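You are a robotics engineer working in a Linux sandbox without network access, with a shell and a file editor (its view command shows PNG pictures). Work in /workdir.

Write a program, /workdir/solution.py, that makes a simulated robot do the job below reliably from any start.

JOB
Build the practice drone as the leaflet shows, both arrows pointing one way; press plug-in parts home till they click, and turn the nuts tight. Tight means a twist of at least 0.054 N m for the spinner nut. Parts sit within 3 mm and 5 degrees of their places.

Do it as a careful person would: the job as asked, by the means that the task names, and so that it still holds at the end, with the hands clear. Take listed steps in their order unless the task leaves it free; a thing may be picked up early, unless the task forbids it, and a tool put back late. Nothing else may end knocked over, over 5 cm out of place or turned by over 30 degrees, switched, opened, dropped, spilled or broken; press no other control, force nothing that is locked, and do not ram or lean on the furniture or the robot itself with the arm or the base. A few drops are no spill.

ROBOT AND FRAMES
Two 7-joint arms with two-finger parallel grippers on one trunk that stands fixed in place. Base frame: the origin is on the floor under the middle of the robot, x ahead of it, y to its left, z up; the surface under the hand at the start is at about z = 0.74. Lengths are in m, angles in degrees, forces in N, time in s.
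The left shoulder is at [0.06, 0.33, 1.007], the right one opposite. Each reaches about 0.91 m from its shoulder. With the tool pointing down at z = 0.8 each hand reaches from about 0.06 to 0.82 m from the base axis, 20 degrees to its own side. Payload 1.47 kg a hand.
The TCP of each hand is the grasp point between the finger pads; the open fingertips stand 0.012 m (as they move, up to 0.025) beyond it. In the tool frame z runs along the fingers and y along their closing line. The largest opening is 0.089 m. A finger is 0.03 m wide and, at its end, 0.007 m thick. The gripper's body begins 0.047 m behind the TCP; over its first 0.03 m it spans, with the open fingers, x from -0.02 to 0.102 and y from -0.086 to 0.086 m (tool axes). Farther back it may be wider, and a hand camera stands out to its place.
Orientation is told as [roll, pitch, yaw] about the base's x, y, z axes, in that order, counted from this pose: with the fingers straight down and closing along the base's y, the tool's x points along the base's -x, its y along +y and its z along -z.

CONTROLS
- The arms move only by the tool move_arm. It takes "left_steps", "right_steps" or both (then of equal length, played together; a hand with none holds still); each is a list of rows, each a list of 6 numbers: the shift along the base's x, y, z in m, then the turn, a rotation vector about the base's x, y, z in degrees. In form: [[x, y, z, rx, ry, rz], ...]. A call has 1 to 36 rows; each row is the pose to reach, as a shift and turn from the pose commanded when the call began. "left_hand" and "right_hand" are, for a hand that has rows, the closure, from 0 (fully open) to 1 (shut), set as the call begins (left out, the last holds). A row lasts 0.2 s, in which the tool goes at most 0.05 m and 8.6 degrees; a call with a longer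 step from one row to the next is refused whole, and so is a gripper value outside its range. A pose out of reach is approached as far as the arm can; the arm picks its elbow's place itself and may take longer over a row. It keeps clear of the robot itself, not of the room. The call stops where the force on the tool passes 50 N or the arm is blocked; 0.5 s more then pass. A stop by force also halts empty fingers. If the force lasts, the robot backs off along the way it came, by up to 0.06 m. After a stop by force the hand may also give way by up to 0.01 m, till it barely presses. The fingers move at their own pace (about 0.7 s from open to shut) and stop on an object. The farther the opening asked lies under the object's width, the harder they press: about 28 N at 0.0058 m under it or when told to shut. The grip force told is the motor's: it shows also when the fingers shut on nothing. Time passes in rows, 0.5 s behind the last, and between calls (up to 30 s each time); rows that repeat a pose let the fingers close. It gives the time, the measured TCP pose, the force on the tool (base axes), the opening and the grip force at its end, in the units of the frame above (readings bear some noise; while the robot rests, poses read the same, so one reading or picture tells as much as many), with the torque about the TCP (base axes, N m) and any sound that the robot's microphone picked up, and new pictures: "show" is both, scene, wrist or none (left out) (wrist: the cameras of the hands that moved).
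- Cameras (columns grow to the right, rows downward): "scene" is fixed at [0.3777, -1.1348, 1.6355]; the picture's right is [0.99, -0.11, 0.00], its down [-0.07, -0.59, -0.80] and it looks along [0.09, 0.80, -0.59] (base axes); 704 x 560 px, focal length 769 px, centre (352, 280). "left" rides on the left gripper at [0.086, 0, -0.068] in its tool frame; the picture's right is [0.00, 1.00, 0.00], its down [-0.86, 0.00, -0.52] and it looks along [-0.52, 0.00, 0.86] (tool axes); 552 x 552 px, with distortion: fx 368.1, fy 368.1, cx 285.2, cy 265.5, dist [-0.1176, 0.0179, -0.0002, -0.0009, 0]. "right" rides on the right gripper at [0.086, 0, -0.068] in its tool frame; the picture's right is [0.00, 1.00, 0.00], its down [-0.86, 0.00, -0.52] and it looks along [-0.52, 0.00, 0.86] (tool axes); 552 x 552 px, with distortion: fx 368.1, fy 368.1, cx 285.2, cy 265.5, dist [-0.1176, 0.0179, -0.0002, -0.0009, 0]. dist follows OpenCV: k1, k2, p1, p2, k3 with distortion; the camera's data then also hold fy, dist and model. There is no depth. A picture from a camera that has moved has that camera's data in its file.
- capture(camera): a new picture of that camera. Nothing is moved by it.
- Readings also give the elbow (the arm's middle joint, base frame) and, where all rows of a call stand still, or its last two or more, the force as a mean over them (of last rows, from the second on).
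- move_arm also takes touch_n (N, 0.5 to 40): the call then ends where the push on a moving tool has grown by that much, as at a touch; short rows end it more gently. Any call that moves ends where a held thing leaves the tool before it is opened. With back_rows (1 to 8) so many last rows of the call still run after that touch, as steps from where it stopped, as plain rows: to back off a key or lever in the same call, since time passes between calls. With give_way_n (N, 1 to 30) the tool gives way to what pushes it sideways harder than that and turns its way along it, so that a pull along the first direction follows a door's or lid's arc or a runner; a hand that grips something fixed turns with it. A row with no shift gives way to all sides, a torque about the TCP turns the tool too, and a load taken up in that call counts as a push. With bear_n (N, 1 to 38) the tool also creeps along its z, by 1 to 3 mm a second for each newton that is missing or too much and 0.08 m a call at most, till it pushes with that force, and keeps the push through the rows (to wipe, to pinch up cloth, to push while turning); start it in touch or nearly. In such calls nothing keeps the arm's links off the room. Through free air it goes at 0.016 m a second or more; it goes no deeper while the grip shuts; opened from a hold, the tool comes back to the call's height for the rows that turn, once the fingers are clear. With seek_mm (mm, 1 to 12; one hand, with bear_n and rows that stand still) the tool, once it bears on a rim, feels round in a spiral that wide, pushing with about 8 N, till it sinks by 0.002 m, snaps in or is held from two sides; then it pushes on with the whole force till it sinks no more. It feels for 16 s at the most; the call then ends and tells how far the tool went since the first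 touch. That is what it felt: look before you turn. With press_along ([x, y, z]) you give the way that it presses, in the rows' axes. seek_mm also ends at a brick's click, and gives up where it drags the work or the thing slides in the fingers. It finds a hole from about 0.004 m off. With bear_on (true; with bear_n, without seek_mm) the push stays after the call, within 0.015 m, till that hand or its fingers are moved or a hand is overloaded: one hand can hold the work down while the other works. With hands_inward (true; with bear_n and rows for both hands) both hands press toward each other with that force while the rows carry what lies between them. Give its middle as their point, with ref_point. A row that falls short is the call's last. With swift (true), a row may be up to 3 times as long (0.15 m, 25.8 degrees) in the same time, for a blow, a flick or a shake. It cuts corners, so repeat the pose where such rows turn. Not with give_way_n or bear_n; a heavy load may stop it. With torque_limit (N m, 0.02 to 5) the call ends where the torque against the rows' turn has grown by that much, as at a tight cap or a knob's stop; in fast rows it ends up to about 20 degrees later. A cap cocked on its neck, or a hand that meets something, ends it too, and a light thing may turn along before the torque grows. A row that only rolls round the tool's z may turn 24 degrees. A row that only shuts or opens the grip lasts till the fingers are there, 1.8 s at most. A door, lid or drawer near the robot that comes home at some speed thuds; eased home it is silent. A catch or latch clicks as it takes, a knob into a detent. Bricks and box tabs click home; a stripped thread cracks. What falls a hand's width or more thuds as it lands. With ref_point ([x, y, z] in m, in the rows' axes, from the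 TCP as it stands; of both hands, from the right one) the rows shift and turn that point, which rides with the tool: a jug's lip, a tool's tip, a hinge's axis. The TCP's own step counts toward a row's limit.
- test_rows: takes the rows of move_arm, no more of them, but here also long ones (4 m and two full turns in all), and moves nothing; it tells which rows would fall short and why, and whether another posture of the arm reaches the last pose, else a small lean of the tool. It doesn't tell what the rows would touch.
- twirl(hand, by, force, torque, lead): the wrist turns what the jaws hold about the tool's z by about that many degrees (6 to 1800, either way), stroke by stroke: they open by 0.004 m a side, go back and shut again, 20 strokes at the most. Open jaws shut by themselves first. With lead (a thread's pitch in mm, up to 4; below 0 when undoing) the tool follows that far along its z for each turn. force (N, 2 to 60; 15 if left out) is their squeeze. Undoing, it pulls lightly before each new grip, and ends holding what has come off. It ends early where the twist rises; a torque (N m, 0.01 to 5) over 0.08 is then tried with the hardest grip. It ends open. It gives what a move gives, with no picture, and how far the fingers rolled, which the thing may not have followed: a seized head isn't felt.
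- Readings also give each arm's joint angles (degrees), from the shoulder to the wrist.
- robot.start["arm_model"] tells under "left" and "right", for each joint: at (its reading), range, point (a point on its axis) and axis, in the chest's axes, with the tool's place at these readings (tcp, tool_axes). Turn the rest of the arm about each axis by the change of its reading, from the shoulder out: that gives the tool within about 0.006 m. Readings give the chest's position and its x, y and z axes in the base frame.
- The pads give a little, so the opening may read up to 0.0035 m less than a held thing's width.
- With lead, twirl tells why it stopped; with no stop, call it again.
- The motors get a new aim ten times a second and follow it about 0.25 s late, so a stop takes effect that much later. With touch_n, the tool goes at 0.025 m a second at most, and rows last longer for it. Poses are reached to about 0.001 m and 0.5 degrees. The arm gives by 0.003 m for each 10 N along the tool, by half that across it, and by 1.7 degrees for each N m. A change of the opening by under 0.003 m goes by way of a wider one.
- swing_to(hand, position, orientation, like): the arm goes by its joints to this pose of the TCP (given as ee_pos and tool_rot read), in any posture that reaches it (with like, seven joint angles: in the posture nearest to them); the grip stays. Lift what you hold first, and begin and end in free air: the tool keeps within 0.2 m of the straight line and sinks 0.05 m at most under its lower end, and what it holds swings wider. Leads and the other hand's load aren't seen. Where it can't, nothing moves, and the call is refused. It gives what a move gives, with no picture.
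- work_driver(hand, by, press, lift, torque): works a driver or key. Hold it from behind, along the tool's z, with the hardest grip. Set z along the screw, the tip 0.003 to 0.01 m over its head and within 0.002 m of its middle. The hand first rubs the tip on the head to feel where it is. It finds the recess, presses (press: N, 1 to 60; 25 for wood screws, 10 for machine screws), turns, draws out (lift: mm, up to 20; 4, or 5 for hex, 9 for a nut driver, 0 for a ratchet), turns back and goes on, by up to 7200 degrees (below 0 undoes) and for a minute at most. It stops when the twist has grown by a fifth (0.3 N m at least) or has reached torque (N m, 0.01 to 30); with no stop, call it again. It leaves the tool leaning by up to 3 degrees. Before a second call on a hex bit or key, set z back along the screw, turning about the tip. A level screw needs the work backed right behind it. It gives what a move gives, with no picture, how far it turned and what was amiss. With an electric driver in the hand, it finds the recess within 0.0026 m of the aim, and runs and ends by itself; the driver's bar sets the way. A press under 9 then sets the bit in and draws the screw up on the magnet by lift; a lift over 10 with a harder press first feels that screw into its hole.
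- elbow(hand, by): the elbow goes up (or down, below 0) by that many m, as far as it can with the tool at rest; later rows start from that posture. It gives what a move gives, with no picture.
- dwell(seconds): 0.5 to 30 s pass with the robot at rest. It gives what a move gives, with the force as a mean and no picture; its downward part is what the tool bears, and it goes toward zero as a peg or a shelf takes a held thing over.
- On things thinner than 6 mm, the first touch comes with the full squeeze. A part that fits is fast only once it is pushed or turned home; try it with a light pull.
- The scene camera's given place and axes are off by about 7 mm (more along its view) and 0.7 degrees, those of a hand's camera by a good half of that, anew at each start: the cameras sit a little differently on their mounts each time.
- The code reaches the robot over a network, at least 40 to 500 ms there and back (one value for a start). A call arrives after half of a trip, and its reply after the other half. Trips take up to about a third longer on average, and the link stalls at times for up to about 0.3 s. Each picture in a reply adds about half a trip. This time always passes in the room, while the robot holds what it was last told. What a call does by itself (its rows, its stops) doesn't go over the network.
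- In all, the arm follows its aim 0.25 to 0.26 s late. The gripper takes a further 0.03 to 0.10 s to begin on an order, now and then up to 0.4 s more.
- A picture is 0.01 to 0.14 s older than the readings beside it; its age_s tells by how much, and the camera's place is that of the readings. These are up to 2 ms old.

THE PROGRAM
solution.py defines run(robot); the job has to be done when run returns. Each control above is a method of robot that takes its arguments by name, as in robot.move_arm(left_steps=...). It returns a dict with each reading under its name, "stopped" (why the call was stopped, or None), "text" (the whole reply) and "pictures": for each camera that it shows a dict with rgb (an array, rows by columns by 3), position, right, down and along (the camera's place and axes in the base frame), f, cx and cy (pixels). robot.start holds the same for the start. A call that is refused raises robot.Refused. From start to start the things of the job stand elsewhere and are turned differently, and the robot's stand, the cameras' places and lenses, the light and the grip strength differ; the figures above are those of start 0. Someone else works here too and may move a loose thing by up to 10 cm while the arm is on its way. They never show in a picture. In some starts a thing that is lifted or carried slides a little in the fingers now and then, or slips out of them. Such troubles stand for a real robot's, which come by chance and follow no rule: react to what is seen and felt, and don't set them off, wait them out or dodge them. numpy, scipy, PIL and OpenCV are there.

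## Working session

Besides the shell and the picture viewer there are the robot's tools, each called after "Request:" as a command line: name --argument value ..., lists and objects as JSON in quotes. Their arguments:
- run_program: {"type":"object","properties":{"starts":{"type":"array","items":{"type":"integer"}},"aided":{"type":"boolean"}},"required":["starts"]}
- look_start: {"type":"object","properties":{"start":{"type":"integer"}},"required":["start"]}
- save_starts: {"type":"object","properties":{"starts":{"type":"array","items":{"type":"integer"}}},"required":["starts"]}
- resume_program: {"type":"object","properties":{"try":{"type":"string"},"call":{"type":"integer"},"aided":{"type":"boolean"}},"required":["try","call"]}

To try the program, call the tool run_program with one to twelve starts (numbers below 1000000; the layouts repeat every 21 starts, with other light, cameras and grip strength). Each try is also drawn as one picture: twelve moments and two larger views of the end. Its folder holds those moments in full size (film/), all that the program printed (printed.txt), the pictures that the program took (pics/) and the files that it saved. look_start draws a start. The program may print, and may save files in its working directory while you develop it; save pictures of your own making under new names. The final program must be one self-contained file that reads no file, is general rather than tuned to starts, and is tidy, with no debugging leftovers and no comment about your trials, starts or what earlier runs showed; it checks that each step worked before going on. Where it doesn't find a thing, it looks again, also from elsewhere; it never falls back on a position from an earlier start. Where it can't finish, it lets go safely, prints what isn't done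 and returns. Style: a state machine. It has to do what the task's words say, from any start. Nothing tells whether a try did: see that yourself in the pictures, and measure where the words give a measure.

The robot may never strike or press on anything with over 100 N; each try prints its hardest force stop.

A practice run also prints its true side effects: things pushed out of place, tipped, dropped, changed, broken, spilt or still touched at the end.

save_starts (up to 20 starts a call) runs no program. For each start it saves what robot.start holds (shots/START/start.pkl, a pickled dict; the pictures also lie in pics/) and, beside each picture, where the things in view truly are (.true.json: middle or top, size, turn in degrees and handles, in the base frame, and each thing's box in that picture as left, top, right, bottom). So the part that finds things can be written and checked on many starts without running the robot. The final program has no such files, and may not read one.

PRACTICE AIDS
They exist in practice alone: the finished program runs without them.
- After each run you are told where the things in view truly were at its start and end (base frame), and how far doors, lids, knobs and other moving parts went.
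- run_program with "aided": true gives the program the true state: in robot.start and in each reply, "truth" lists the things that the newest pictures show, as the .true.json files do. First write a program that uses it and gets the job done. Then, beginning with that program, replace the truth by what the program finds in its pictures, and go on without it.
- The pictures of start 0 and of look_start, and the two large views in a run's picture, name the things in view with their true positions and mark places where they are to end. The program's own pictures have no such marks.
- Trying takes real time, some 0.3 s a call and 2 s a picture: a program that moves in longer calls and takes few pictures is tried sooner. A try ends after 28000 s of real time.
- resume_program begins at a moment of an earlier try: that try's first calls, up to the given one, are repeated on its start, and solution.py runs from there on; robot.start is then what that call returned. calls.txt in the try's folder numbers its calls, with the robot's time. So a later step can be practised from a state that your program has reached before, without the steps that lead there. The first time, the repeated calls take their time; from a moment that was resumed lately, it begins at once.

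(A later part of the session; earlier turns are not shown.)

```bash
cd /workdir && wc -l src/*.py && ls runs | tail -3 && cat dev/ed.py && cat dev/build.sh
```

```text
  100 src/00_head.py
   98 src/10_solids.py
  122 src/15_parts.py
  208 src/20_vision.py
  228 src/25_find.py
  119 src/30_space.py
  258 src/40_arm.py
  203 src/50_plan.py
  627 src/60_job.py
 1963 total
026_start33
026_start41
026_start53
import glob
def sub(a,b,n=1):
    fs=[f for f in glob.glob('/workdir/src/*.py')+['/workdir/dev/trace.py'] if a in open(f).read()]
    assert sum(open(f).read().count(a) for f in fs)==n,(a,[(f,open(f).read().count(a)) for f in fs])
    for f in fs:
        s=open(f).read();open(f,'w').write(s.replace(a,b))
def redef(name,text,where=None):
    import re
    fs=[f for f in glob.glob('/workdir/src/*.py') if re.search(rf'^ *(def|class) {name}[(:]',open(f).read(),re.M) and (where is None or where in f)];assert len(fs)==1,(name,fs)
    L=open(fs[0]).read().split('\n');ids=[i for i,l in enumerate(L) if re.match(rf' *(def|class) {name}[(:]',l)];assert len(ids)==1,(name,ids)
    i=ids[0];ind=len(L[i])-len(L[i].lstrip());j=i+1
    while j<len(L) and (not L[j].strip() or len(L[j])-len(L[j].lstrip())>ind): j+=1
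    if text:
        while not L[j-1].strip(): j-=1
    L[i:j]=text.strip('\n').split('\n') if text else []
    open(fs[0],'w').write('\n'.join(L))
#!/bin/bash
# build.sh [stop_after] [state file]
cd /workdir; cat src/*.py dev/trace.py > solution.py
echo "_STOP_AFTER = ${1:-99}" >> solution.py
if [ -n "$2" ]; then echo "_RESUME = '$(base64 -w0 $2)'" >> solution.py; else echo "_RESUME = None" >> solution.py; fi
python -m py_compile solution.py
```

```bash
cd /workdir && cat src/50_plan.py
```

```text
# ---------------------------------------------------------------- planning

SLACK = 12 * MM  # how much wider than a part the fingers open
UPRIGHT_REACH = 0.685  # from a shoulder, with the fingers straight down
CLEAR = 50 * MM  # how far the hand rises from a part that it has let go

Grip = namedtuple("Grip", "cost lean width pose")  # pose: the tool in the part's frame
Plan = namedtuple("Plan", "cost arm grip goal")


@functools.lru_cache(maxsize=None)
def grips(kind):
    """Ways to hold the part across its axis, the firmest first; lean is the angle of the fingers to that axis."""
    if kind.period in (0, 60):
        widths = dict.fromkeys(range(0, 360, 15), kind.widths[0])
    else:
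        widths = {90 * i + half: width for i, width in enumerate(kind.widths) for half in (0, 180)}
    leans = (0, 10, 20, 25, 30, 37, 45, 53) + (() if kind in ROTORS.values() else (60, 75, 90, 105, 127, 135, 143, 180))
    leans = {side * lean for side in (-1, 1) for lean in leans}
    found = []
    for heading, lean, bite, slide in itertools.product(widths, sorted(leans), (1, 0.5, 0), (0, -6, 6, -10, 10)):
        width = widths[heading]
        pose = tool_pose(Z * kind.band.mean(), heading, lean) @ shift([slide * MM, 0, bite * np.ptp(kind.band) / 2 - fingertip(width)])
        found.append(Grip(0.5 * abs(lean) + 8 * (1 - bite) + 0.5 * abs(slide) + 200 * width, abs(lean), width, pose))
    return sorted(found, key=lambda grip: grip.cost)


def awkwardness(arm, tools, width, room, floor):
    """The cost of each pose of the tool at a part whose lowest point is at floor; infinite if it can't be taken."""
    tools = np.reshape(tools, (-1, 4, 4))
    cost = np.full(len(tools), np.inf)
    tips = gripper_points(round(width / MM))[0]
    fine = spread(tools, tips)[..., 2].min(axis=1) > floor + 0.9 * MM
    for opening in width + SLACK, width:
        fine[fine] = room.intrusion(tools[fine], opening) < 0
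    cost[fine] = arm.strain(raised(tools[fine], CLEAR)) + 40 * room.crowding(tools[fine], width + SLACK)
    return cost


def holds_on(arm, part, room, most_lean):
    """The grips that this arm can take on the part where it is, the best first."""
    options = [grip for grip in grips(part.kind) if grip.lean <= most_lean]
    tools = part.pose @ np.array([grip.pose for grip in options])
    slant = np.degrees(np.arcsin(np.minimum(abs(tools[:, 2, 1]), 1)))
    widths, costs = np.array([grip.width for grip in options]), np.full(len(options), np.inf)
    for width in part.kind.widths:
        chosen = (widths == width) & (slant < 25) & (tools[:, 2, 2] < -0.45)
        costs[chosen] = awkwardness(arm, tools[chosen], width, room, part.kind.bottom(part.pose)) + 2 * slant[chosen]
    holds = [grip._replace(cost=grip.cost + cost) for grip, cost in zip(options, costs) if cost < np.inf]
    return sorted(holds, key=lambda grip: grip.cost)


def handy(arms, part, room):
    """Whether the part is easy to pick up."""
    return any(grip.cost < 25 for arm in arms for grip in holds_on(arm, part, room, 30))


def plan_move(kind, holds, goals, room):
    """The best arm, grip and goal, from each arm's holds; None if there is none."""
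    best, goals = Plan(np.inf, None, None, None), np.array(goals)
    floors = np.array([max(kind.bottom(goal) - 4 * MM * (goal[2, 3] < TABLE + 0.02), TABLE) for goal in goals])
    for arm, options in holds.items():
        for width in {grip.width for grip in options}:
            fitting = [grip for grip in options if grip.width == width]
            size = max(4, 200 // len(goals))
            for first in range(0, len(fitting), size):
                batch = fitting[first:first + size]
                if batch[0].cost >= best.cost:
                    break
                tools = np.array([goals @ grip.pose for grip in batch])
                costs = awkwardness(arm, tools, width, room, np.tile(floors, len(batch))).reshape(len(batch), -1)
                costs += np.array([[grip.cost] for grip in batch])
                if costs.min() < best.cost:
                    i, j = np.unravel_index(costs.argmin(), costs.shape)
                    best = Plan(costs[i, j], arm, batch[i], goals[j])
    return best if best.arm else None


def seats(kind, seat):
    """The seat, in each of the turns in which the part fits it."""
    return [seat @ turn(Z * yaw) for yaw in range(0, 360, kind.period or 15)]


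def plan_fitting(arms, part, seat, room):
    """A way to bring the part to its seat in one go. A nut has to be held along its axis to be turned."""
    most_lean = 0 if part.kind in THREADED else 75 if part.kind is MAST else 30
    if tilt(part.pose) > 30 and part.kind is not MAST:
        return None
    return plan_move(part.kind, {arm: holds_on(arm, part, room, most_lean) for arm in arms}, seats(part.kind, seat), room)


def free_spots(part, space, givers, takers):
    """Bare spots for the part that a giver and a taker reach, the roomy and near ones first."""
    radius = length(part.kind.points[:, :2]).max()
    give, take = (np.min([abs(arm.distance(CHART) - 0.47) for arm in arms], axis=0) for arms in (givers, takers))
    merit = np.minimum(space - radius, 0.05) - 0.08 * length(CHART - place(part.pose)) - 0.05 * np.maximum(give, take)
    merit[(space < min(radius, 0.03) + 0.015) | (give > 0.28) | (take > UPRIGHT_REACH - 0.48)] = -np.inf
    while merit.max() > -np.inf:
        spot = CHART[np.unravel_index(merit.argmax(), merit.shape)]
        merit[length(CHART - spot) < 0.06] = -np.inf
        yield spot


def stances(part, space, spot, remaining, gap):
    """The part over the spot, in all turns that there is space for, raised toward upright till that much tilt remains."""
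    up, slope = part.pose[:3, 2], tilt(part.pose)
    if 135 < slope != remaining:
        attitudes = [turn(Y * remaining) @ turn(Z * roll) for roll in range(0, 360, 90)]
    else:
        attitudes = [turn(unit(np.cross(up, Z)) * (slope - remaining)) @ moved_to(part.pose, 0)]
    poses = [part.kind.set_on(shift(spot) @ turn(Z * yaw) @ attitude @ shift(-part.kind.middle), TABLE + gap)
             for yaw in range(0, 360, 30) for attitude in attitudes]
    return [pose for pose in poses if under(space, apply(pose, part.kind.points)).min() > 0.012]


def plan_relay(part, holds, takers, room, space, useful):
    """A way to stand the part on a free spot, in a pose that is useful; else to leave it handier than it is."""
    givers = [arm for arm in holds if holds[arm]]
    spots = list(itertools.islice(free_spots(part, space, givers, takers), 14)) if givers else []
    slope, second_best = tilt(part.pose), None
    ways = [(0, 0)] if slope < 30 else [(0, 0), (0, 4 * MM), (15, 2 * MM), (slope, 0)] if slope < 135 else [(90, 0), (90, 3 * MM), (slope, 0)]
    for (remaining, gap), spot in itertools.product(ways, spots):
        goals = stances(part, space, spot, remaining, gap)
        if remaining == slope > 30:
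            nearest = min(givers, key=lambda arm: arm.distance(spot))
            goals.sort(key=lambda goal: goal[:3, 2] @ (spot - nearest.shoulder))
            del goals[2:]
        plan = goals and plan_move(part.kind, holds, goals, room)
        if plan and (slope > 30 or useful(Part(part.kind, plan.goal))):
            return plan
        second_best = second_best or plan
    return second_best or None


def frame_grips():
    """The tool holding the frame by its battery tray or by one of its arms."""
    handles = [(np.array([0, y, 31.5]), 90, 41.8) for y in (-12, -45)]
    handles += [(apply(turn(Z * angle), [0, out, 19]), angle + 90, 16.4) for angle in ARM_ANGLES.values() for out in (72, 113)]
    return [Grip(0.2 * length(point) + abs(lean), abs(lean), width * MM,
                 tool_pose(point * MM, heading + half, lean) @ shift(-Z * fingertip(width * MM)))
            for point, heading, width in handles for half in (0, 180) for lean in (0, -15, 15)]


SOCKET_POINTS = np.array(list(SOCKETS.values())) * MM


def overreach(arms, frames):
    """For each pose of the frame, arm and socket: how far the socket is beyond that arm's reach."""
    return np.stack([arm.distance(spread(frames, SOCKET_POINTS)) for arm in arms], axis=1) - UPRIGHT_REACH


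def plan_slide(arms, drone, ground, loose, covered):
    """Where to slide the drone so that all sockets are in reach and the covered points lie free, and what is in the way."""
    frame = drone[0].pose
    steps = np.array([(x, y, 0, 0, 0, yaw) for x in np.arange(-0.24, 0.1, 0.015) for y in np.arange(-0.15, 0.16, 0.015)
                      for yaw in range(-40, 41, 10)])
    beyond = overreach(arms, [nudged(frame, step) for step in steps])
    fine = beyond.min(axis=1).max(axis=1) < -8 * MM
    steps, beyond = steps[fine], beyond[fine]
    paths = np.array([[nudged(frame, step * share) for share in np.linspace(0.1, 1, 10)] for step in steps])
    costs = (beyond > 0).sum(axis=(1, 2)) + 20 * np.maximum(beyond - 0.08, 0).sum(axis=(1, 2))
    costs += 10 * length(steps[:, :3]) + abs(steps[:, 5]) / 30
    space = Room(ground, []).clearance()
    least = np.minimum(under(space, apply(frame, SOCKET_POINTS)) - CELL, 0.025)
    costs[(under(space, spread(paths, SOCKET_POINTS)) < least).reshape(len(steps), -1).any(axis=1)] = np.inf
    shape = distance_to(relief(drone))
    backs = frame @ np.linalg.inv(paths)
    for point in covered:
        costs += 400 / len(covered) * np.maximum(0.05 - under(shape, spread(backs[:, -1], point[None]))[:, 0], 0)
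    blocking = []
    for part in loose:
        points = apply(part.pose, part.kind.points)
        points = points[ConvexHull(points[:, :2]).vertices]
        gaps = under(shape, spread(backs, points)).reshape(len(steps), -1).min(axis=1)
        blocking.append(gaps < min(under(shape, points).min() - CELL, 0.015))
        costs += blocking[-1] * (12 if part.kind is MAST or covered else 3)
    if costs.min(initial=np.inf) == np.inf:
        raise Setback("there is no room to slide the frame")
    return paths[costs.argmin(), -1], [part for part, blocks in zip(loose, blocking) if blocks[costs.argmin()]]


def aimed_at(target, distance, heading, lean):
    """The pose of the tool in which its camera looks at the target from that distance."""
    pose = tool_pose(np.zeros(3), heading, lean)
    return moved_to(pose, target - apply(pose @ MOUNT, Z * distance))


def viewpoints(arm, target, distance, room, things):
    """Two poses from which the camera sees the target: from above, and well to one side of that."""
    poses = np.array([aimed_at(target, distance * farther, arm.azimuth(target) + heading, lean)
                      for farther in (1, 1.3, 1.7) for heading in range(-120, 121, 30) for lean in (0, 31, 55)])
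    eyes = (poses @ MOUNT)[:, :3, 3]
    costs = arm.strain(poses) + 100 * length(eyes - target)
    costs[room.intrusion(poses, OPEN) > -0.02] = np.inf
    for thing in things:
        start = apply(inverse(thing.pose), target)
        for solid in thing.solids:
            costs += 20 * solid.hides(start, apply(inverse(thing.pose), eyes))
    first = (costs + 0.3 * angle_between(eyes - target, Z)).argmin()
    second = (costs + np.maximum(30 - angle_between(eyes - target, eyes[first] - target), 0)).argmin()
    return poses[[first, second]] if costs[first] < np.inf else []
```

```bash
cd /workdir && sed -n 1,330p src/60_job.py
```

```text
# ---------------------------------------------------------------- the job

SURVEY = [(0.42, 0.60, 0.34, 0, 31), (0.70, 0.52, 0.42, 0, 31), (0.72, 0.31, 0.42, 0, 31), (0.46, 0.45, 0.34, 0, 31),
          (0.47, 0.29, 0.34, 0, 31), (0.42, 0.11, 0.34, 0, 45), (0.70, 0.10, 0.42, 0, 31),
          (0.58, 0.18, 0.42, -90, -5), (0.58, 0.45, 0.42, -90, -5)]  # x, y, distance, heading, lean, for the left hand
KINDS = [CONTROLLER, BATTERY, *MOTORS.values(), ORANGE_PROPELLER, BLACK_PROPELLER, MAST, CANOPY, NUT]  # the plainest first
HOVER = 32 * MM
MOST_SETBACKS = MOST_RELAYS = 12  # in one step of the leaflet
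MOST_REPAIRS = 3  # after the last step


class GiveUp(Exception):
    """The job can't be finished."""


class Job:
    """The state machine. Each state is a method that returns the next one."""

    def __init__(self, robot):
        self.sounds = []
        self.arms = [Arm(robot, hand, self.sounds) for hand in HANDS]
        self.arm = self.arms[1]
        self.frame = self.ground = None
        self.todo, self.done, self.loose = list(LEAFLET), [], []
        self.part = self.plan = self.view = None
        self.errand = "fit"  # or "aside": what is to happen to self.part
        self.keep_clear = []  # what a part that is put aside has to stay away from
        self.cleared = []  # the parts that were to be put aside, once for each try
        self.covered = []  # points on the table that the drone is to be slid away from
        self.direct = False  # whether the plan ends at the seat
        self.held = None  # the pose of the part in the tool's frame
        self.astray = False  # whether the part is away from where it was last seen at rest
        self.seated = False  # whether it has been left in its seat
        self.bumped = False  # whether something was met where nothing was known
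        self.latches = {}  # for each plug-in place: whether its catch was last heard to take
        self.setbacks = self.relays = self.repairs = 0

    def run(self):
        state = self.survey
        try:
            while state:
                try:
                    state = state()
                except (Setback, ValueError, IndexError, cv2.error) as setback:  # the latter: pictures that make no sense
                    self.setbacks += 1
                    if self.setbacks > MOST_SETBACKS:
                        raise GiveUp(setback) from setback
                    print(f"Trying again: {setback}")
                    self.bumped |= isinstance(setback, Bump)
                    state = self.recover
        except GiveUp as reason:
            self.abandon(reason)

    # ---- what is where

    @property
    def seat(self):
        return self.frame @ self.todo[0].seat

    def drone(self, steps, frame=None):
        frame = self.frame if frame is None else frame
        return [Part(FRAME, frame)] + [Part(step.kind, frame @ step.seat) for step in steps]

    def finished(self, frame):
        """The space that the whole drone will take."""
        sweeps = [Seen(SWEEP, frame @ step.seat) for step in LEAFLET if step.kind in PROPELLERS.values()]
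        return self.drone(LEAFLET, frame) + sweeps

    def things(self, without=None):
        return self.drone(self.done) + [part for part in self.loose if part is not without]

    def room(self, without=None):
        return Room(self.ground, self.things(without))

    def latched(self):
        """Whether the catch at this step's place holds, by the last sound heard there."""
        where = self.todo[0].arm or self.todo[0].kind
        if self.sounds:
            self.latches[where] = self.sounds[-1] != "pop"
            self.sounds.clear()
        return self.latches.get(where, False)

    def use(self, arm):
        """Only one arm is over the table at a time."""
        if arm is not self.arm:
            self.arm.park()
            self.arm = arm

    def tour(self, offset=0):
        views = []
        for arm in sorted(self.arms, key=lambda arm: arm is self.arm):
            self.use(arm)
            arm.climb()
            arm.stay(opening=OPEN)
            for x, y, distance, heading, lean in SURVEY:
                arm.swing(aimed_at(np.array([x, (y + offset) * arm.side, TABLE]), distance, heading * arm.side, lean))
                views.append(arm.look())
        return views

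    def look_at(self, target, distance, arm=None):
        self.use(arm or min(self.arms, key=lambda arm: arm.distance(target) - 0.1 * (arm is self.arm)))
        room, views = self.room(), []
        for pose in viewpoints(self.arm, target, distance, room, self.things(self.part))[::-1]:
            with contextlib.suppress(FellShort):
                self.arm.travel(pose, room, opening=OPEN)
            views.append(self.arm.look())
        if not views:
            raise Setback("there is no place to look from")
        return views

    def track_frame(self, views, others=()):
        """Corrects the frame's pose by these views; tells whether they show it where it was."""
        hiding = [*self.things(self.part)[1:], *others]
        found = fit(views, FRAME.solids, self.frame, ON_TABLE * [[1], [1], [0.01]], hiding, (14, 7, 3, 2))
        if found.score > 0.55:
            self.frame = found.pose
            self.done = [self.as_spun(step, views) if step.kind in PROPELLERS.values() else step for step in self.done]
        return found.score > 0.55

    def as_spun(self, step, views):
        """The step, with its propeller turned as the views show it."""
        poses = [step.seat @ turn(Z * yaw) for yaw in range(0, 180, 3)]
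        blades = np.array([(x, y, 4.6) for x in np.r_[-70:-29:5, 30:71:5] for y in (-5, 0, 5)]) * MM
        points = spread(self.frame @ poses, blades)
        votes = sum(levelled(view, evidence(view, step.kind.colour, self.drone([])), points).sum(axis=1) for view in views)
        return step._replace(seat=poses[votes.argmax()]) if votes.max() > max(votes[0], 0) + 20 else step

    def relocate_frame(self):
        views = self.look_at(place(self.frame), 0.36)
        if not self.track_frame(views):
            self.frame = next((pose for pose in map(find_frame, self.wider(views)) if pose is not None), self.frame)
            if not self.track_frame(self.look_at(place(self.frame), 0.36)):
                raise Setback("the frame is not where it was")

    def sighting(self, kind, views, centre, half):
        """Where these views show the part at hand, on the table or else on the drone; None if they don't."""
        known = self.things(self.part)
        finds = find(kind, views, known, centre, half, axis=self.part.axis if self.part else Z)
        if not finds or finds[0].score < 0.7:
            heights = TABLE + relief(known)
            finds += [found for floor in FLOORS for found in find(kind, views, known, centre, half, floor=floor)
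                      if under(heights, apply(found.pose, kind.points)).max() > kind.bottom(found.pose) - 8 * MM]
        best = max(finds, key=lambda found: found.score, default=None)
        return best.pose if best and best.score > 0.55 else None

    def wider(self, views):
        yield views
        yield self.tour(0.02 * (self.setbacks % 3 - 1))

    # ---- states: getting ready

    def survey(self):
        views = self.tour(-0.02 * self.setbacks)
        for arm in self.arms:
            arm.lens.balance([view for view in views if view.lens is arm.lens])
        frame = find_frame(views)
        if frame is None:
            raise Setback("the frame is not in sight")
        ground = Ground(views, [Part(FRAME, frame)])
        room = Room(ground, [])
        for arm in sorted(self.arms, key=lambda arm: arm is not self.arm):
            self.use(arm)
            for heading, height in (-110, 0.21), (-60, 0.13), (0, 0.21), (60, 0.13), (110, 0.21):
                pose = tool_pose(place(frame) + Z * height, arm.azimuth(place(frame)) + heading)
                while arm.distance(place(pose)) > 0.4 and (arm.strain(pose)[0] == np.inf or room.intrusion(pose, OPEN)[0] > -0.04):
                    pose = arm.drawn_in(pose, 0.02)
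                arm.swing(pose)
                views.append(arm.look())
        found = calibrate(views, frame)
        if found.score < 0.6:
            raise Setback("the pictures of the frame don't agree")
        self.frame = found.pose
        self.take_stock(views, ground.area)
        self.ground = Ground(views, self.things())
        return self.choose

    def take_stock(self, views, area):
        """Finds all the parts that are still to be fitted."""
        self.loose = []
        for kind in KINDS:
            count = sum(step.kind is kind for step in self.todo)
            if count:
                self.loose += [Part(kind, found.pose) for found in find(kind, views, self.things(), *area, count)[:count]]

    def choose(self):
        """Decides what to handle next: the frame, a part that is in the way, or the next part of the leaflet."""
        self.part, self.astray, self.seated = None, False, False
        if not self.todo:
            return self.final_check
        kind = self.todo[0].kind
        spare = 8 * MM if any(step.arm for step in self.done) else 0
        motors_due = self.todo[0].arm and overreach(self.arms, self.frame).min(axis=1).max() > spare
        if self.covered or motors_due or min(arm.distance(place(self.seat)) for arm in self.arms) > UPRIGHT_REACH + 0.01:
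            return self.slide_frame
        self.keep_clear = self.finished(self.frame)
        if self.todo[0].arm:
            self.part = next(filter(self.would_be_hemmed_in, self.loose), None)
        self.errand = "aside" if self.part else "fit"
        if self.part:
            self.cleared.append(self.part)
        else:
            self.part = self.handiest(kind)
        return self.inspect if self.part else self.search

    def would_be_hemmed_in(self, part):
        """Whether the next step (for a nut: any later one) would leave little room to pick this part up."""
        step = self.todo[0]
        if part.kind is step.kind or length(part.middle - place(self.seat)) > 0.2 or self.cleared.count(part) > 1:
            return False
        coming = self.finished(self.frame) if part.kind is NUT else self.drone([step])
        return not handy(self.arms, part, Room(self.ground, self.things(part) + coming))

    def handiest(self, kind):
        """Of the loose parts of this kind, the one that leaves the best pairing with the seats; after setbacks, another."""
        parts = [part for part in self.loose if part.kind is kind]
        sides = [(self.frame @ step.seat)[1, 3] for step in self.todo if step.kind is kind]
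        parts.sort(key=lambda part: part.pose[1, 3])
        return parts[(sorted(sides).index(sides[0]) + self.setbacks // 4) % len(parts)] if parts else None

    def slide_frame(self):
        """Slides the frame over the table, to bring its sockets into reach or to get at something under it."""
        covered, self.covered = self.covered, []
        goal, blocking = plan_slide(self.arms, self.drone(self.done), self.ground, self.loose, covered)
        if blocking:
            step = step_between(self.frame, goal)
            self.keep_clear = self.finished(goal) + [Part(FRAME, nudged(self.frame, step * k / 8)) for k in range(8)]
            self.part, self.errand = blocking[0], "aside"
            return self.inspect
        self.relocate_frame()
        options = []
        for arm, grip in itertools.product(self.arms, frame_grips()):
            cost = grip.cost
            for frame in self.frame, goal:
                room = Room(self.ground, self.drone([step for step in self.done if step.kind is not BATTERY], frame)[1:] + self.loose)
                cost += awkwardness(arm, frame @ grip.pose, grip.width, room, TABLE)[0]
            options.append(Plan(cost, arm, grip, goal))
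        cost, arm, grip, _ = min(options, key=lambda plan: plan.cost)
        if cost == np.inf:
            raise Setback("the frame can't be gripped")
        self.use(arm)
        arm.travel(raised(self.frame @ grip.pose, CLEAR), self.room(), opening=grip.width + SLACK)
        if not self.track_frame([arm.look()]):
            raise Setback("the frame has moved")
        self.take_hold(self.frame @ grip.pose, grip.width)
        arm.move(goal @ grip.pose, fast=6 * MM)
        self.frame = goal
        self.let_go(grip.width)
        self.relocate_frame()
        return self.choose

    # ---- states: picking a part up

    def search(self):
        """Looks for the part round its last place, then over the whole table; failing that, in its seat or under the drone."""
        kind = self.part.kind if self.part else self.todo[0].kind
        self.loose, self.astray = [part for part in self.loose if part is not self.part], False
        for views in self.wider(self.look_at(self.part.middle if self.part else place(self.frame), 0.36)):
            self.track_frame(views)
            pose = self.sighting(kind, views, *self.ground.area)
            if pose is not None:
                self.loose.append(Part(kind, pose))
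                self.ground.explain(self.loose[-1])
                return self.choose
        if self.part and self.errand == "fit" and (kind is NUT or self.seen_closely(self.todo[0])):
            return self.regrip
        if self.setbacks % 4 == 3:
            self.covered = list(apply(self.frame, np.linspace(-Y, Y, 5) * 0.08))
        raise Setback(f"the {kind.name} is not in sight")

    def future_room(self):
        """The room without the part at hand, and with all that it has to keep clear of."""
        return Room(self.ground, self.things(self.part) + self.keep_clear)

    def make_plan(self):
        part, room, future = self.part, self.room(self.part), self.future_room()
        fitting = self.errand == "fit"

        def useful(moved):
            return plan_fitting(self.arms, moved, self.seat, room) if fitting else handy(self.arms, moved, future)

        self.plan = fitting and useful(part)
        self.direct = bool(self.plan)
        if not self.direct:
            holds = {arm: holds_on(arm, part, room, 180) for arm in self.arms}
            takers = [arm for arm in self.arms if fitting and arm.distance(place(self.seat)) < UPRIGHT_REACH + 0.02]
            for arms in filter(None, (takers, self.arms)):
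                self.plan = self.plan or plan_relay(part, holds, arms, room, future.clearance(), useful)
        return self.plan

    def inspect(self):
        """Measures the part from close by and plans its move."""
        part, plan = self.part, self.make_plan()
        views = self.look_at(part.middle, 0.17 + part.kind.radius / 2, plan.arm if plan else None)
        if length(part.middle - place(self.frame)) < 0.22:
            self.track_frame(views)
        pose = self.sighting(part.kind, views, part.middle, 0.04 + part.kind.radius)
        if pose is None:
            self.astray = True
            raise Setback(f"the {part.kind.name} is not where it was")
        before, part.pose = part.middle, pose
        if length(part.middle - before) > 0.03:
            raise Setback(f"the {part.kind.name} has moved")
        return self.grasp if self.make_plan() else self.make_room

    def make_room(self):
        """Has the nearest thing moved away from a part that can't be gripped."""
        part = self.part
        gaps = distance_to(relief([part]))
        near = [(gaps[relief([other]) > 0].min(), other) for other in self.loose if other is not part and self.cleared.count(other) < 2]
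        gap, other = min(near + [(gaps[relief(self.drone(self.done)) > 0].min(), None)], key=lambda pair: pair[0])
        if gap < 0.04 and other:
            self.keep_clear.append(part)
            self.part, self.errand = other, "aside"
            self.cleared.append(other)
            return self.inspect
        self.covered = [part.middle] if gap < 0.04 else []
        raise Setback(f"there is no way to move the {part.kind.name}")

    def grasp(self):
        part, (_, arm, grip, _) = self.part, self.plan
        others = self.things(part)
        self.use(arm)
        tool = part.pose @ grip.pose
        above = apply(part.pose, part.kind.points)[:, 2].max() - apply(tool, gripper_points(round(grip.width / MM))[0])[:, 2].min()
        arm.travel(raised(tool, above + 0.015), self.room(), opening=grip.width + SLACK)
        found = fit([arm.look()], part.solids, part.pose, ON_TABLE * [[1], [1], [0.01]], others, (6, 3, 2))
        if found.score < 0.4 or length(place(found.pose) - place(part.pose)) > 4 * MM:
            raise Setback(f"the {part.kind.name} has moved")
        self.take_hold(tool, grip.width)
        view = arm.look()
```

```bash
cd /workdir && sed -n 331,630p src/60_job.py
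```

```text
        pose = view.tool @ inverse(grip.pose)
        found = fit([view], part.solids, raised(pose, part.pose[2, 3] - pose[2, 3]), ON_TABLE * [[1], [1], [0.1]], others, (8, 4, 2))
        self.held, self.astray = inverse(view.tool) @ found.pose, True
        arm.rise(HOVER)
        return self.carry

    def take_hold(self, tool, width):
        arm = self.arm
        arm.move(raised(tool, arm.aim[2, 3] - tool[2, 3]))
        if arm.creep(tool, 5, pace=3 * MM):
            if arm.pose[2, 3] > tool[2, 3] + 2 * MM:
                self.ground.rough |= relief([Seen(fingers(round(arm.opening / MM))[:2], tool)]) > 0
                raise Bump("the fingers met something")
            arm.move(tool)
        self.close_on(width)

    def close_on(self, width):
        self.arm.stay(4, opening=0)
        if not -4.5 * MM < self.arm.opening - width < 3 * MM:
            raise Setback("the fingers did not close on the part")

    def let_go(self, width):
        self.held = None
        self.arm.stay(3, opening=width + SLACK * 0.7)
        self.arm.rise(CLEAR)

    # ---- states: putting it in its place

    def track_held(self):
        """Takes a picture, and notes it if the part has slid down in the fingers."""
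        view = self.arm.look()
        if self.arm.opening < self.plan.grip.width - 5 * MM:
            raise Setback(f"the {self.part.kind.name} has slipped out")
        self.part.pose = as_sunk(view, self.part.solids, view.tool @ self.held)
        self.held = inverse(view.tool) @ self.part.pose
        return view

    def tool_for(self, pose):
        """The aim that brings the held part to that pose."""
        kind = self.part.kind
        if not kind.period:
            pose = pose @ turn(Z * bearing((inverse(pose) @ self.part.pose)[:3, 0]))
        return pose @ inverse(self.held)

    def carry(self):
        arm, goal = self.arm, self.plan.goal
        self.track_held()
        arm.travel(raised(goal, HOVER) @ self.plan.grip.pose, self.room(self.part), apply(self.held, self.part.kind.points), fast=20 * MM)
        return self.line_up if self.direct else self.set_down

    def set_down(self):
        arm, part = self.arm, self.part
        self.track_held()
        tool = self.tool_for(self.plan.goal)
        if not arm.creep(raised(tool, 6 * MM), 2.5, pace=4 * MM):
            arm.creep(raised(tool, -0.5 * MM), 2.5, pace=MM)
        if arm.pose[2, 3] > tool[2, 3] + 12 * MM:
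            self.ground.top &= relief([Part(part.kind, self.plan.goal)]) == 0
            raise Bump("the spot is not free")
        part.pose, part.axis = part.kind.set_on(self.plan.goal, TABLE), self.plan.goal[:3, 2]
        self.let_go(self.plan.grip.width)
        self.astray = False
        self.relays += 1
        if self.relays > MOST_RELAYS:
            raise GiveUp(f"the {part.kind.name} can't be brought to its place")
        return self.choose

    def line_up(self):
        """Brings the part right over its seat, as the camera sees both."""
        on_frame = inverse(self.frame) @ self.plan.goal
        for _ in range(3):
            if not self.track_frame([self.track_held()], [self.part]):
                raise Setback("the frame is not where it was")
            self.plan = self.plan._replace(goal=self.frame @ on_frame)
            tool = raised(self.tool_for(self.plan.goal), HOVER)
            if self.arm.is_at(tool, 3 * MM, 3):
                break
            self.arm.move(tool, fast=8 * MM)
        kind, grip = self.part.kind, self.plan.grip
        slip = place(self.held) - place(inverse(grip.pose))
        cramped = length(slip) > 3 * MM and self.room(self.part).intrusion(raised(tool, -HOVER), grip.width)[0] > 2 * MM
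        if cramped or kind is NUT and slip[2] > 2.5 * MM:
            raise Setback(f"the {kind.name} has shifted in the fingers")
        return self.set_nut if kind is NUT else self.insert

    def insert(self):
        """Lowers the part into its seat."""
        tool = self.tool_for(self.plan.goal)
        depth, force = (0.5 * MM, 3) if self.part.kind in PROPELLERS.values() else (3 * MM, 7)
        self.arm.move(raised(tool, 21 * MM), fast=4 * MM)
        self.arm.creep(raised(tool, -depth), force)
        return self.press_home

    def press_home(self):
        """Works the part down if it isn't yet; a plug-in part till it clicks."""
        arm, kind, tool = self.arm, self.part.kind, self.tool_for(self.plan.goal)

        def home():
            return arm.pose[2, 3] < tool[2, 3] + 2 * MM if kind in PROPELLERS.values() else self.latched()

        if not home():
            arm.press(12, seek_mm=3)
        if not home():
            arm.press(12, [np.r_[0, 0, 0, Z * 6 * np.sin(k * np.pi / 16)] for k in range(33)])
        if not home():
            arm.rise(HOVER)
            raise Setback(f"the {kind.name} did not go home")
        self.held, self.seated = None, True
        if kind in THREADED:
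            return self.tighten
        self.let_go(self.plan.grip.width)
        return self.check

    def set_nut(self):
        """Lowers the nut till the tip of the shaft is well inside it."""
        arm, tool = self.arm, self.tool_for(self.plan.goal)

        def perched():
            return arm.pose[2, 3] > tool[2, 3] + 5.5 * MM

        arm.move(raised(tool, 14 * MM), fast=4 * MM)
        arm.creep(raised(tool, 3 * MM), 3, pace=MM)
        for width in 2, 3:
            if perched():
                arm.press(8, seek_mm=width)
        if perched():
            arm.rise(HOVER)
            raise Setback("the nut did not go onto its shaft")
        self.held, self.seated = None, True
        return self.tighten

    def regrip(self):
        """Takes hold of the part again, if it is in its seat."""
        part = self.part
        part.pose, self.astray, self.seated = self.seat, True, False
        self.plan = plan_fitting(self.arms, part, self.seat, self.room(part))
        if not self.plan:
            raise Setback(f"the {part.kind.name} is out of reach")
        _, arm, grip, goal = self.plan
        self.use(arm)
        arm.travel(raised(goal @ grip.pose, CLEAR), self.room(), opening=grip.width + SLACK)
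        self.track_frame([arm.look()], [part])
        part.pose = moved_to(goal, place(self.seat))
        self.take_hold(raised(part.pose @ grip.pose, 3 * MM), grip.width)
        if part.kind in THREADED:
            self.seated = True
            return self.tighten
        self.held = inverse(arm.pose) @ part.pose
        return self.press_home

    def straddle_nut(self):
        """Opens the fingers round the nut and sets them upright, just over the propeller."""
        arm = self.arm
        arm.stay(3, opening=NUT.widths[0] + 8 * MM)
        height = (self.seat @ self.plan.grip.pose)[2, 3] + 2 * MM
        arm.move(tool_pose([*arm.aim[:2, 3], height], bearing(arm.aim[:3, 0])))

    def tighten(self):
        """Turns the nut to the torque, with a light squeeze while the thread catches. An early stop is tried twice."""
        turned, stops = 0, 0
        for _ in range(10):
            rolled, tight = self.arm.twirl(900, squeeze=12 if turned < 500 and not stops else 20)
            turned, stops = turned + rolled, stops + 1 if tight else 0
            if self.arm.opening < NUT.widths[0] - 5 * MM:
                self.seated = False
                raise Setback("the nut has left its shaft")
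            self.straddle_nut()
            if stops > 1 or tight and turned > 1500:
                return self.press_motor
        raise Setback("the nut does not get tight")

    def press_motor(self):
        """The nut may have drawn the motor out of its catch: turns it back into line, and presses it home beside the nut."""
        arm = self.arm
        self.close_on(NUT.widths[0])
        if not self.latched():
            arm.move(nudged(arm.aim, np.r_[0, 0, 0, Z * (3.5, 2, 5)[self.setbacks % 3]]))
        arm.stay(3, opening=NUT.widths[0] + 4 * MM)
        arm.press(10)
        if not self.latched():
            arm.press(16)
        arm.rise(CLEAR)
        if not self.latched():
            raise Setback("the motor did not click home again")
        return self.check

    def seen_at_seat(self, step, views):
        """Whether the views show the step's part in its place."""
        if not self.track_frame(views, self.drone([step])[1:]):
            return False
        step = next((other for other in self.done if title(other) == title(step)), step)
        seat = self.frame @ step.seat
        others = self.drone([other for other in self.done if other is not step])
        freedom = np.diag([0.2 * MM, 0.2 * MM, 5 * MM, 0, 0, 5])[[0, 1, 2, 5]]
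        found = fit(views, step.kind.solids, seat, freedom, others, (8, 4, 2))
        return found.score > 0.45 and length(place(found.pose) - place(seat)) < 2.5 * MM

    def seen_closely(self, step):
        self.relocate_frame()
        return self.seen_at_seat(step, self.look_at(apply(self.frame @ step.seat, step.kind.middle), 0.2))

    def check(self):
        """Makes sure by sight and sound that the step is done."""
        step, views = self.todo[0], [self.arm.look()]
        self.part.pose = self.seat
        if step.kind in PROPELLERS.values():
            step = self.as_spun(step, views)
        if not (self.seen_at_seat(step, views) or self.seen_closely(step)):
            self.seated = step.kind in THREADED
            raise Setback(f"the {step.kind.name} is not in its place")
        if not (self.latched() or step.kind in PROPELLERS.values()):
            raise Setback(f"the catch has let go of the {step.kind.name}")
        self.loose = [part for part in self.loose if part is not self.part]
        self.todo, self.done = self.todo[1:], self.done + [step]
        self.setbacks = self.relays = 0
        for arm in self.arms:
            arm.shunned.clear()
        print(f"Fitted: {title(step)}")
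        return self.choose

    # ---- states: setbacks and the end

    def recover(self):
        """Frees the hand, putting down what it still holds, and takes the step up again."""
        arm, part = self.arm, self.part
        if self.ground is None:
            return self.survey
        arm.shunned.append(arm.destination)
        arm.stay()
        if self.held is not None:
            part.pose = arm.pose @ self.held
        if self.held is not None and arm.opening > 2 * MM:
            self.put_back()
        else:
            self.let_go(min(arm.opening, OPEN - SLACK))
        if self.astray:
            part.pose, part.axis = part.kind.set_on(part.pose, TABLE), Z
        arm.park()
        self.relocate_frame()
        if self.seated:
            return self.check if part.kind in PROPELLERS.values() else self.regrip
        if self.bumped:
            self.bumped = self.astray = False
            self.take_stock(self.tour(), self.ground.area)
        return self.search if self.astray else self.choose

    def put_back(self):
        """Stands what the hand holds on a free spot."""
        arm, part = self.arm, self.part
        if arm.opening < self.plan.grip.width - 5 * MM:  # it has slid down and hangs by its thin top
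            tips = apply(arm.pose, Z * fingertip(arm.opening))
            part.pose = raised(part.pose, tips[2] + 8 * MM - apply(part.pose, part.kind.points)[:, 2].max())
            self.held = inverse(arm.pose) @ part.pose
        holds = {arm: [self.plan.grip._replace(pose=inverse(self.held), width=arm.opening)]}
        plan = plan_relay(part, holds, [arm], self.room(part), self.future_room().clearance(), bool)
        if not plan:
            raise GiveUp(f"there is no place to put the {part.kind.name} down")
        self.plan = plan
        self.carry()
        self.set_down()

    def final_check(self):
        """Looks whether all parts have stayed in their places (the canopy hides the controller), and refits those that haven't."""
        views = self.look_at(place(self.frame), 0.36)
        self.todo = [step for step in self.done
                     if step.kind is not CONTROLLER and not self.seen_at_seat(step, views) and not self.seen_closely(step)]
        if not self.todo:
            self.arm.park()
            print("The drone is built.")
            return None
        self.done = [step for step in self.done if title(step) not in map(title, self.todo)]
        rotors = [step._replace(kind=ROTORS[step.arm]) for step in self.todo if step.kind.colour == step.arm]
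        self.todo = rotors + [step for step in self.todo if all(step.arm != other.arm for other in rotors)]
        self.latches.clear()
        self.repairs += 1
        if self.repairs > MOST_REPAIRS or any(step.kind in PROPELLERS.values() for step in self.todo):
            raise GiveUp("not all parts have stayed in their places")
        return self.choose

    def abandon(self, reason):
        """Lowers what the hand still holds till it rests on something, lets go and leaves."""
        print(f"Stopped: {reason}. Not done: {', '.join(map(title, self.todo)) or 'the last check'}.")
        arm = self.arm
        with contextlib.suppress(Setback):
            if self.held is not None:
                arm.creep(raised(arm.aim, TABLE - self.part.kind.bottom(arm.aim @ self.held)), 2.5, pace=4 * MM)
            self.let_go(min(arm.opening, OPEN - SLACK))
            arm.park()


def title(step):
    return step.kind.name + (f" on the {step.arm} arm" if step.arm else "")


def run(robot):
    Job(robot).run()
```

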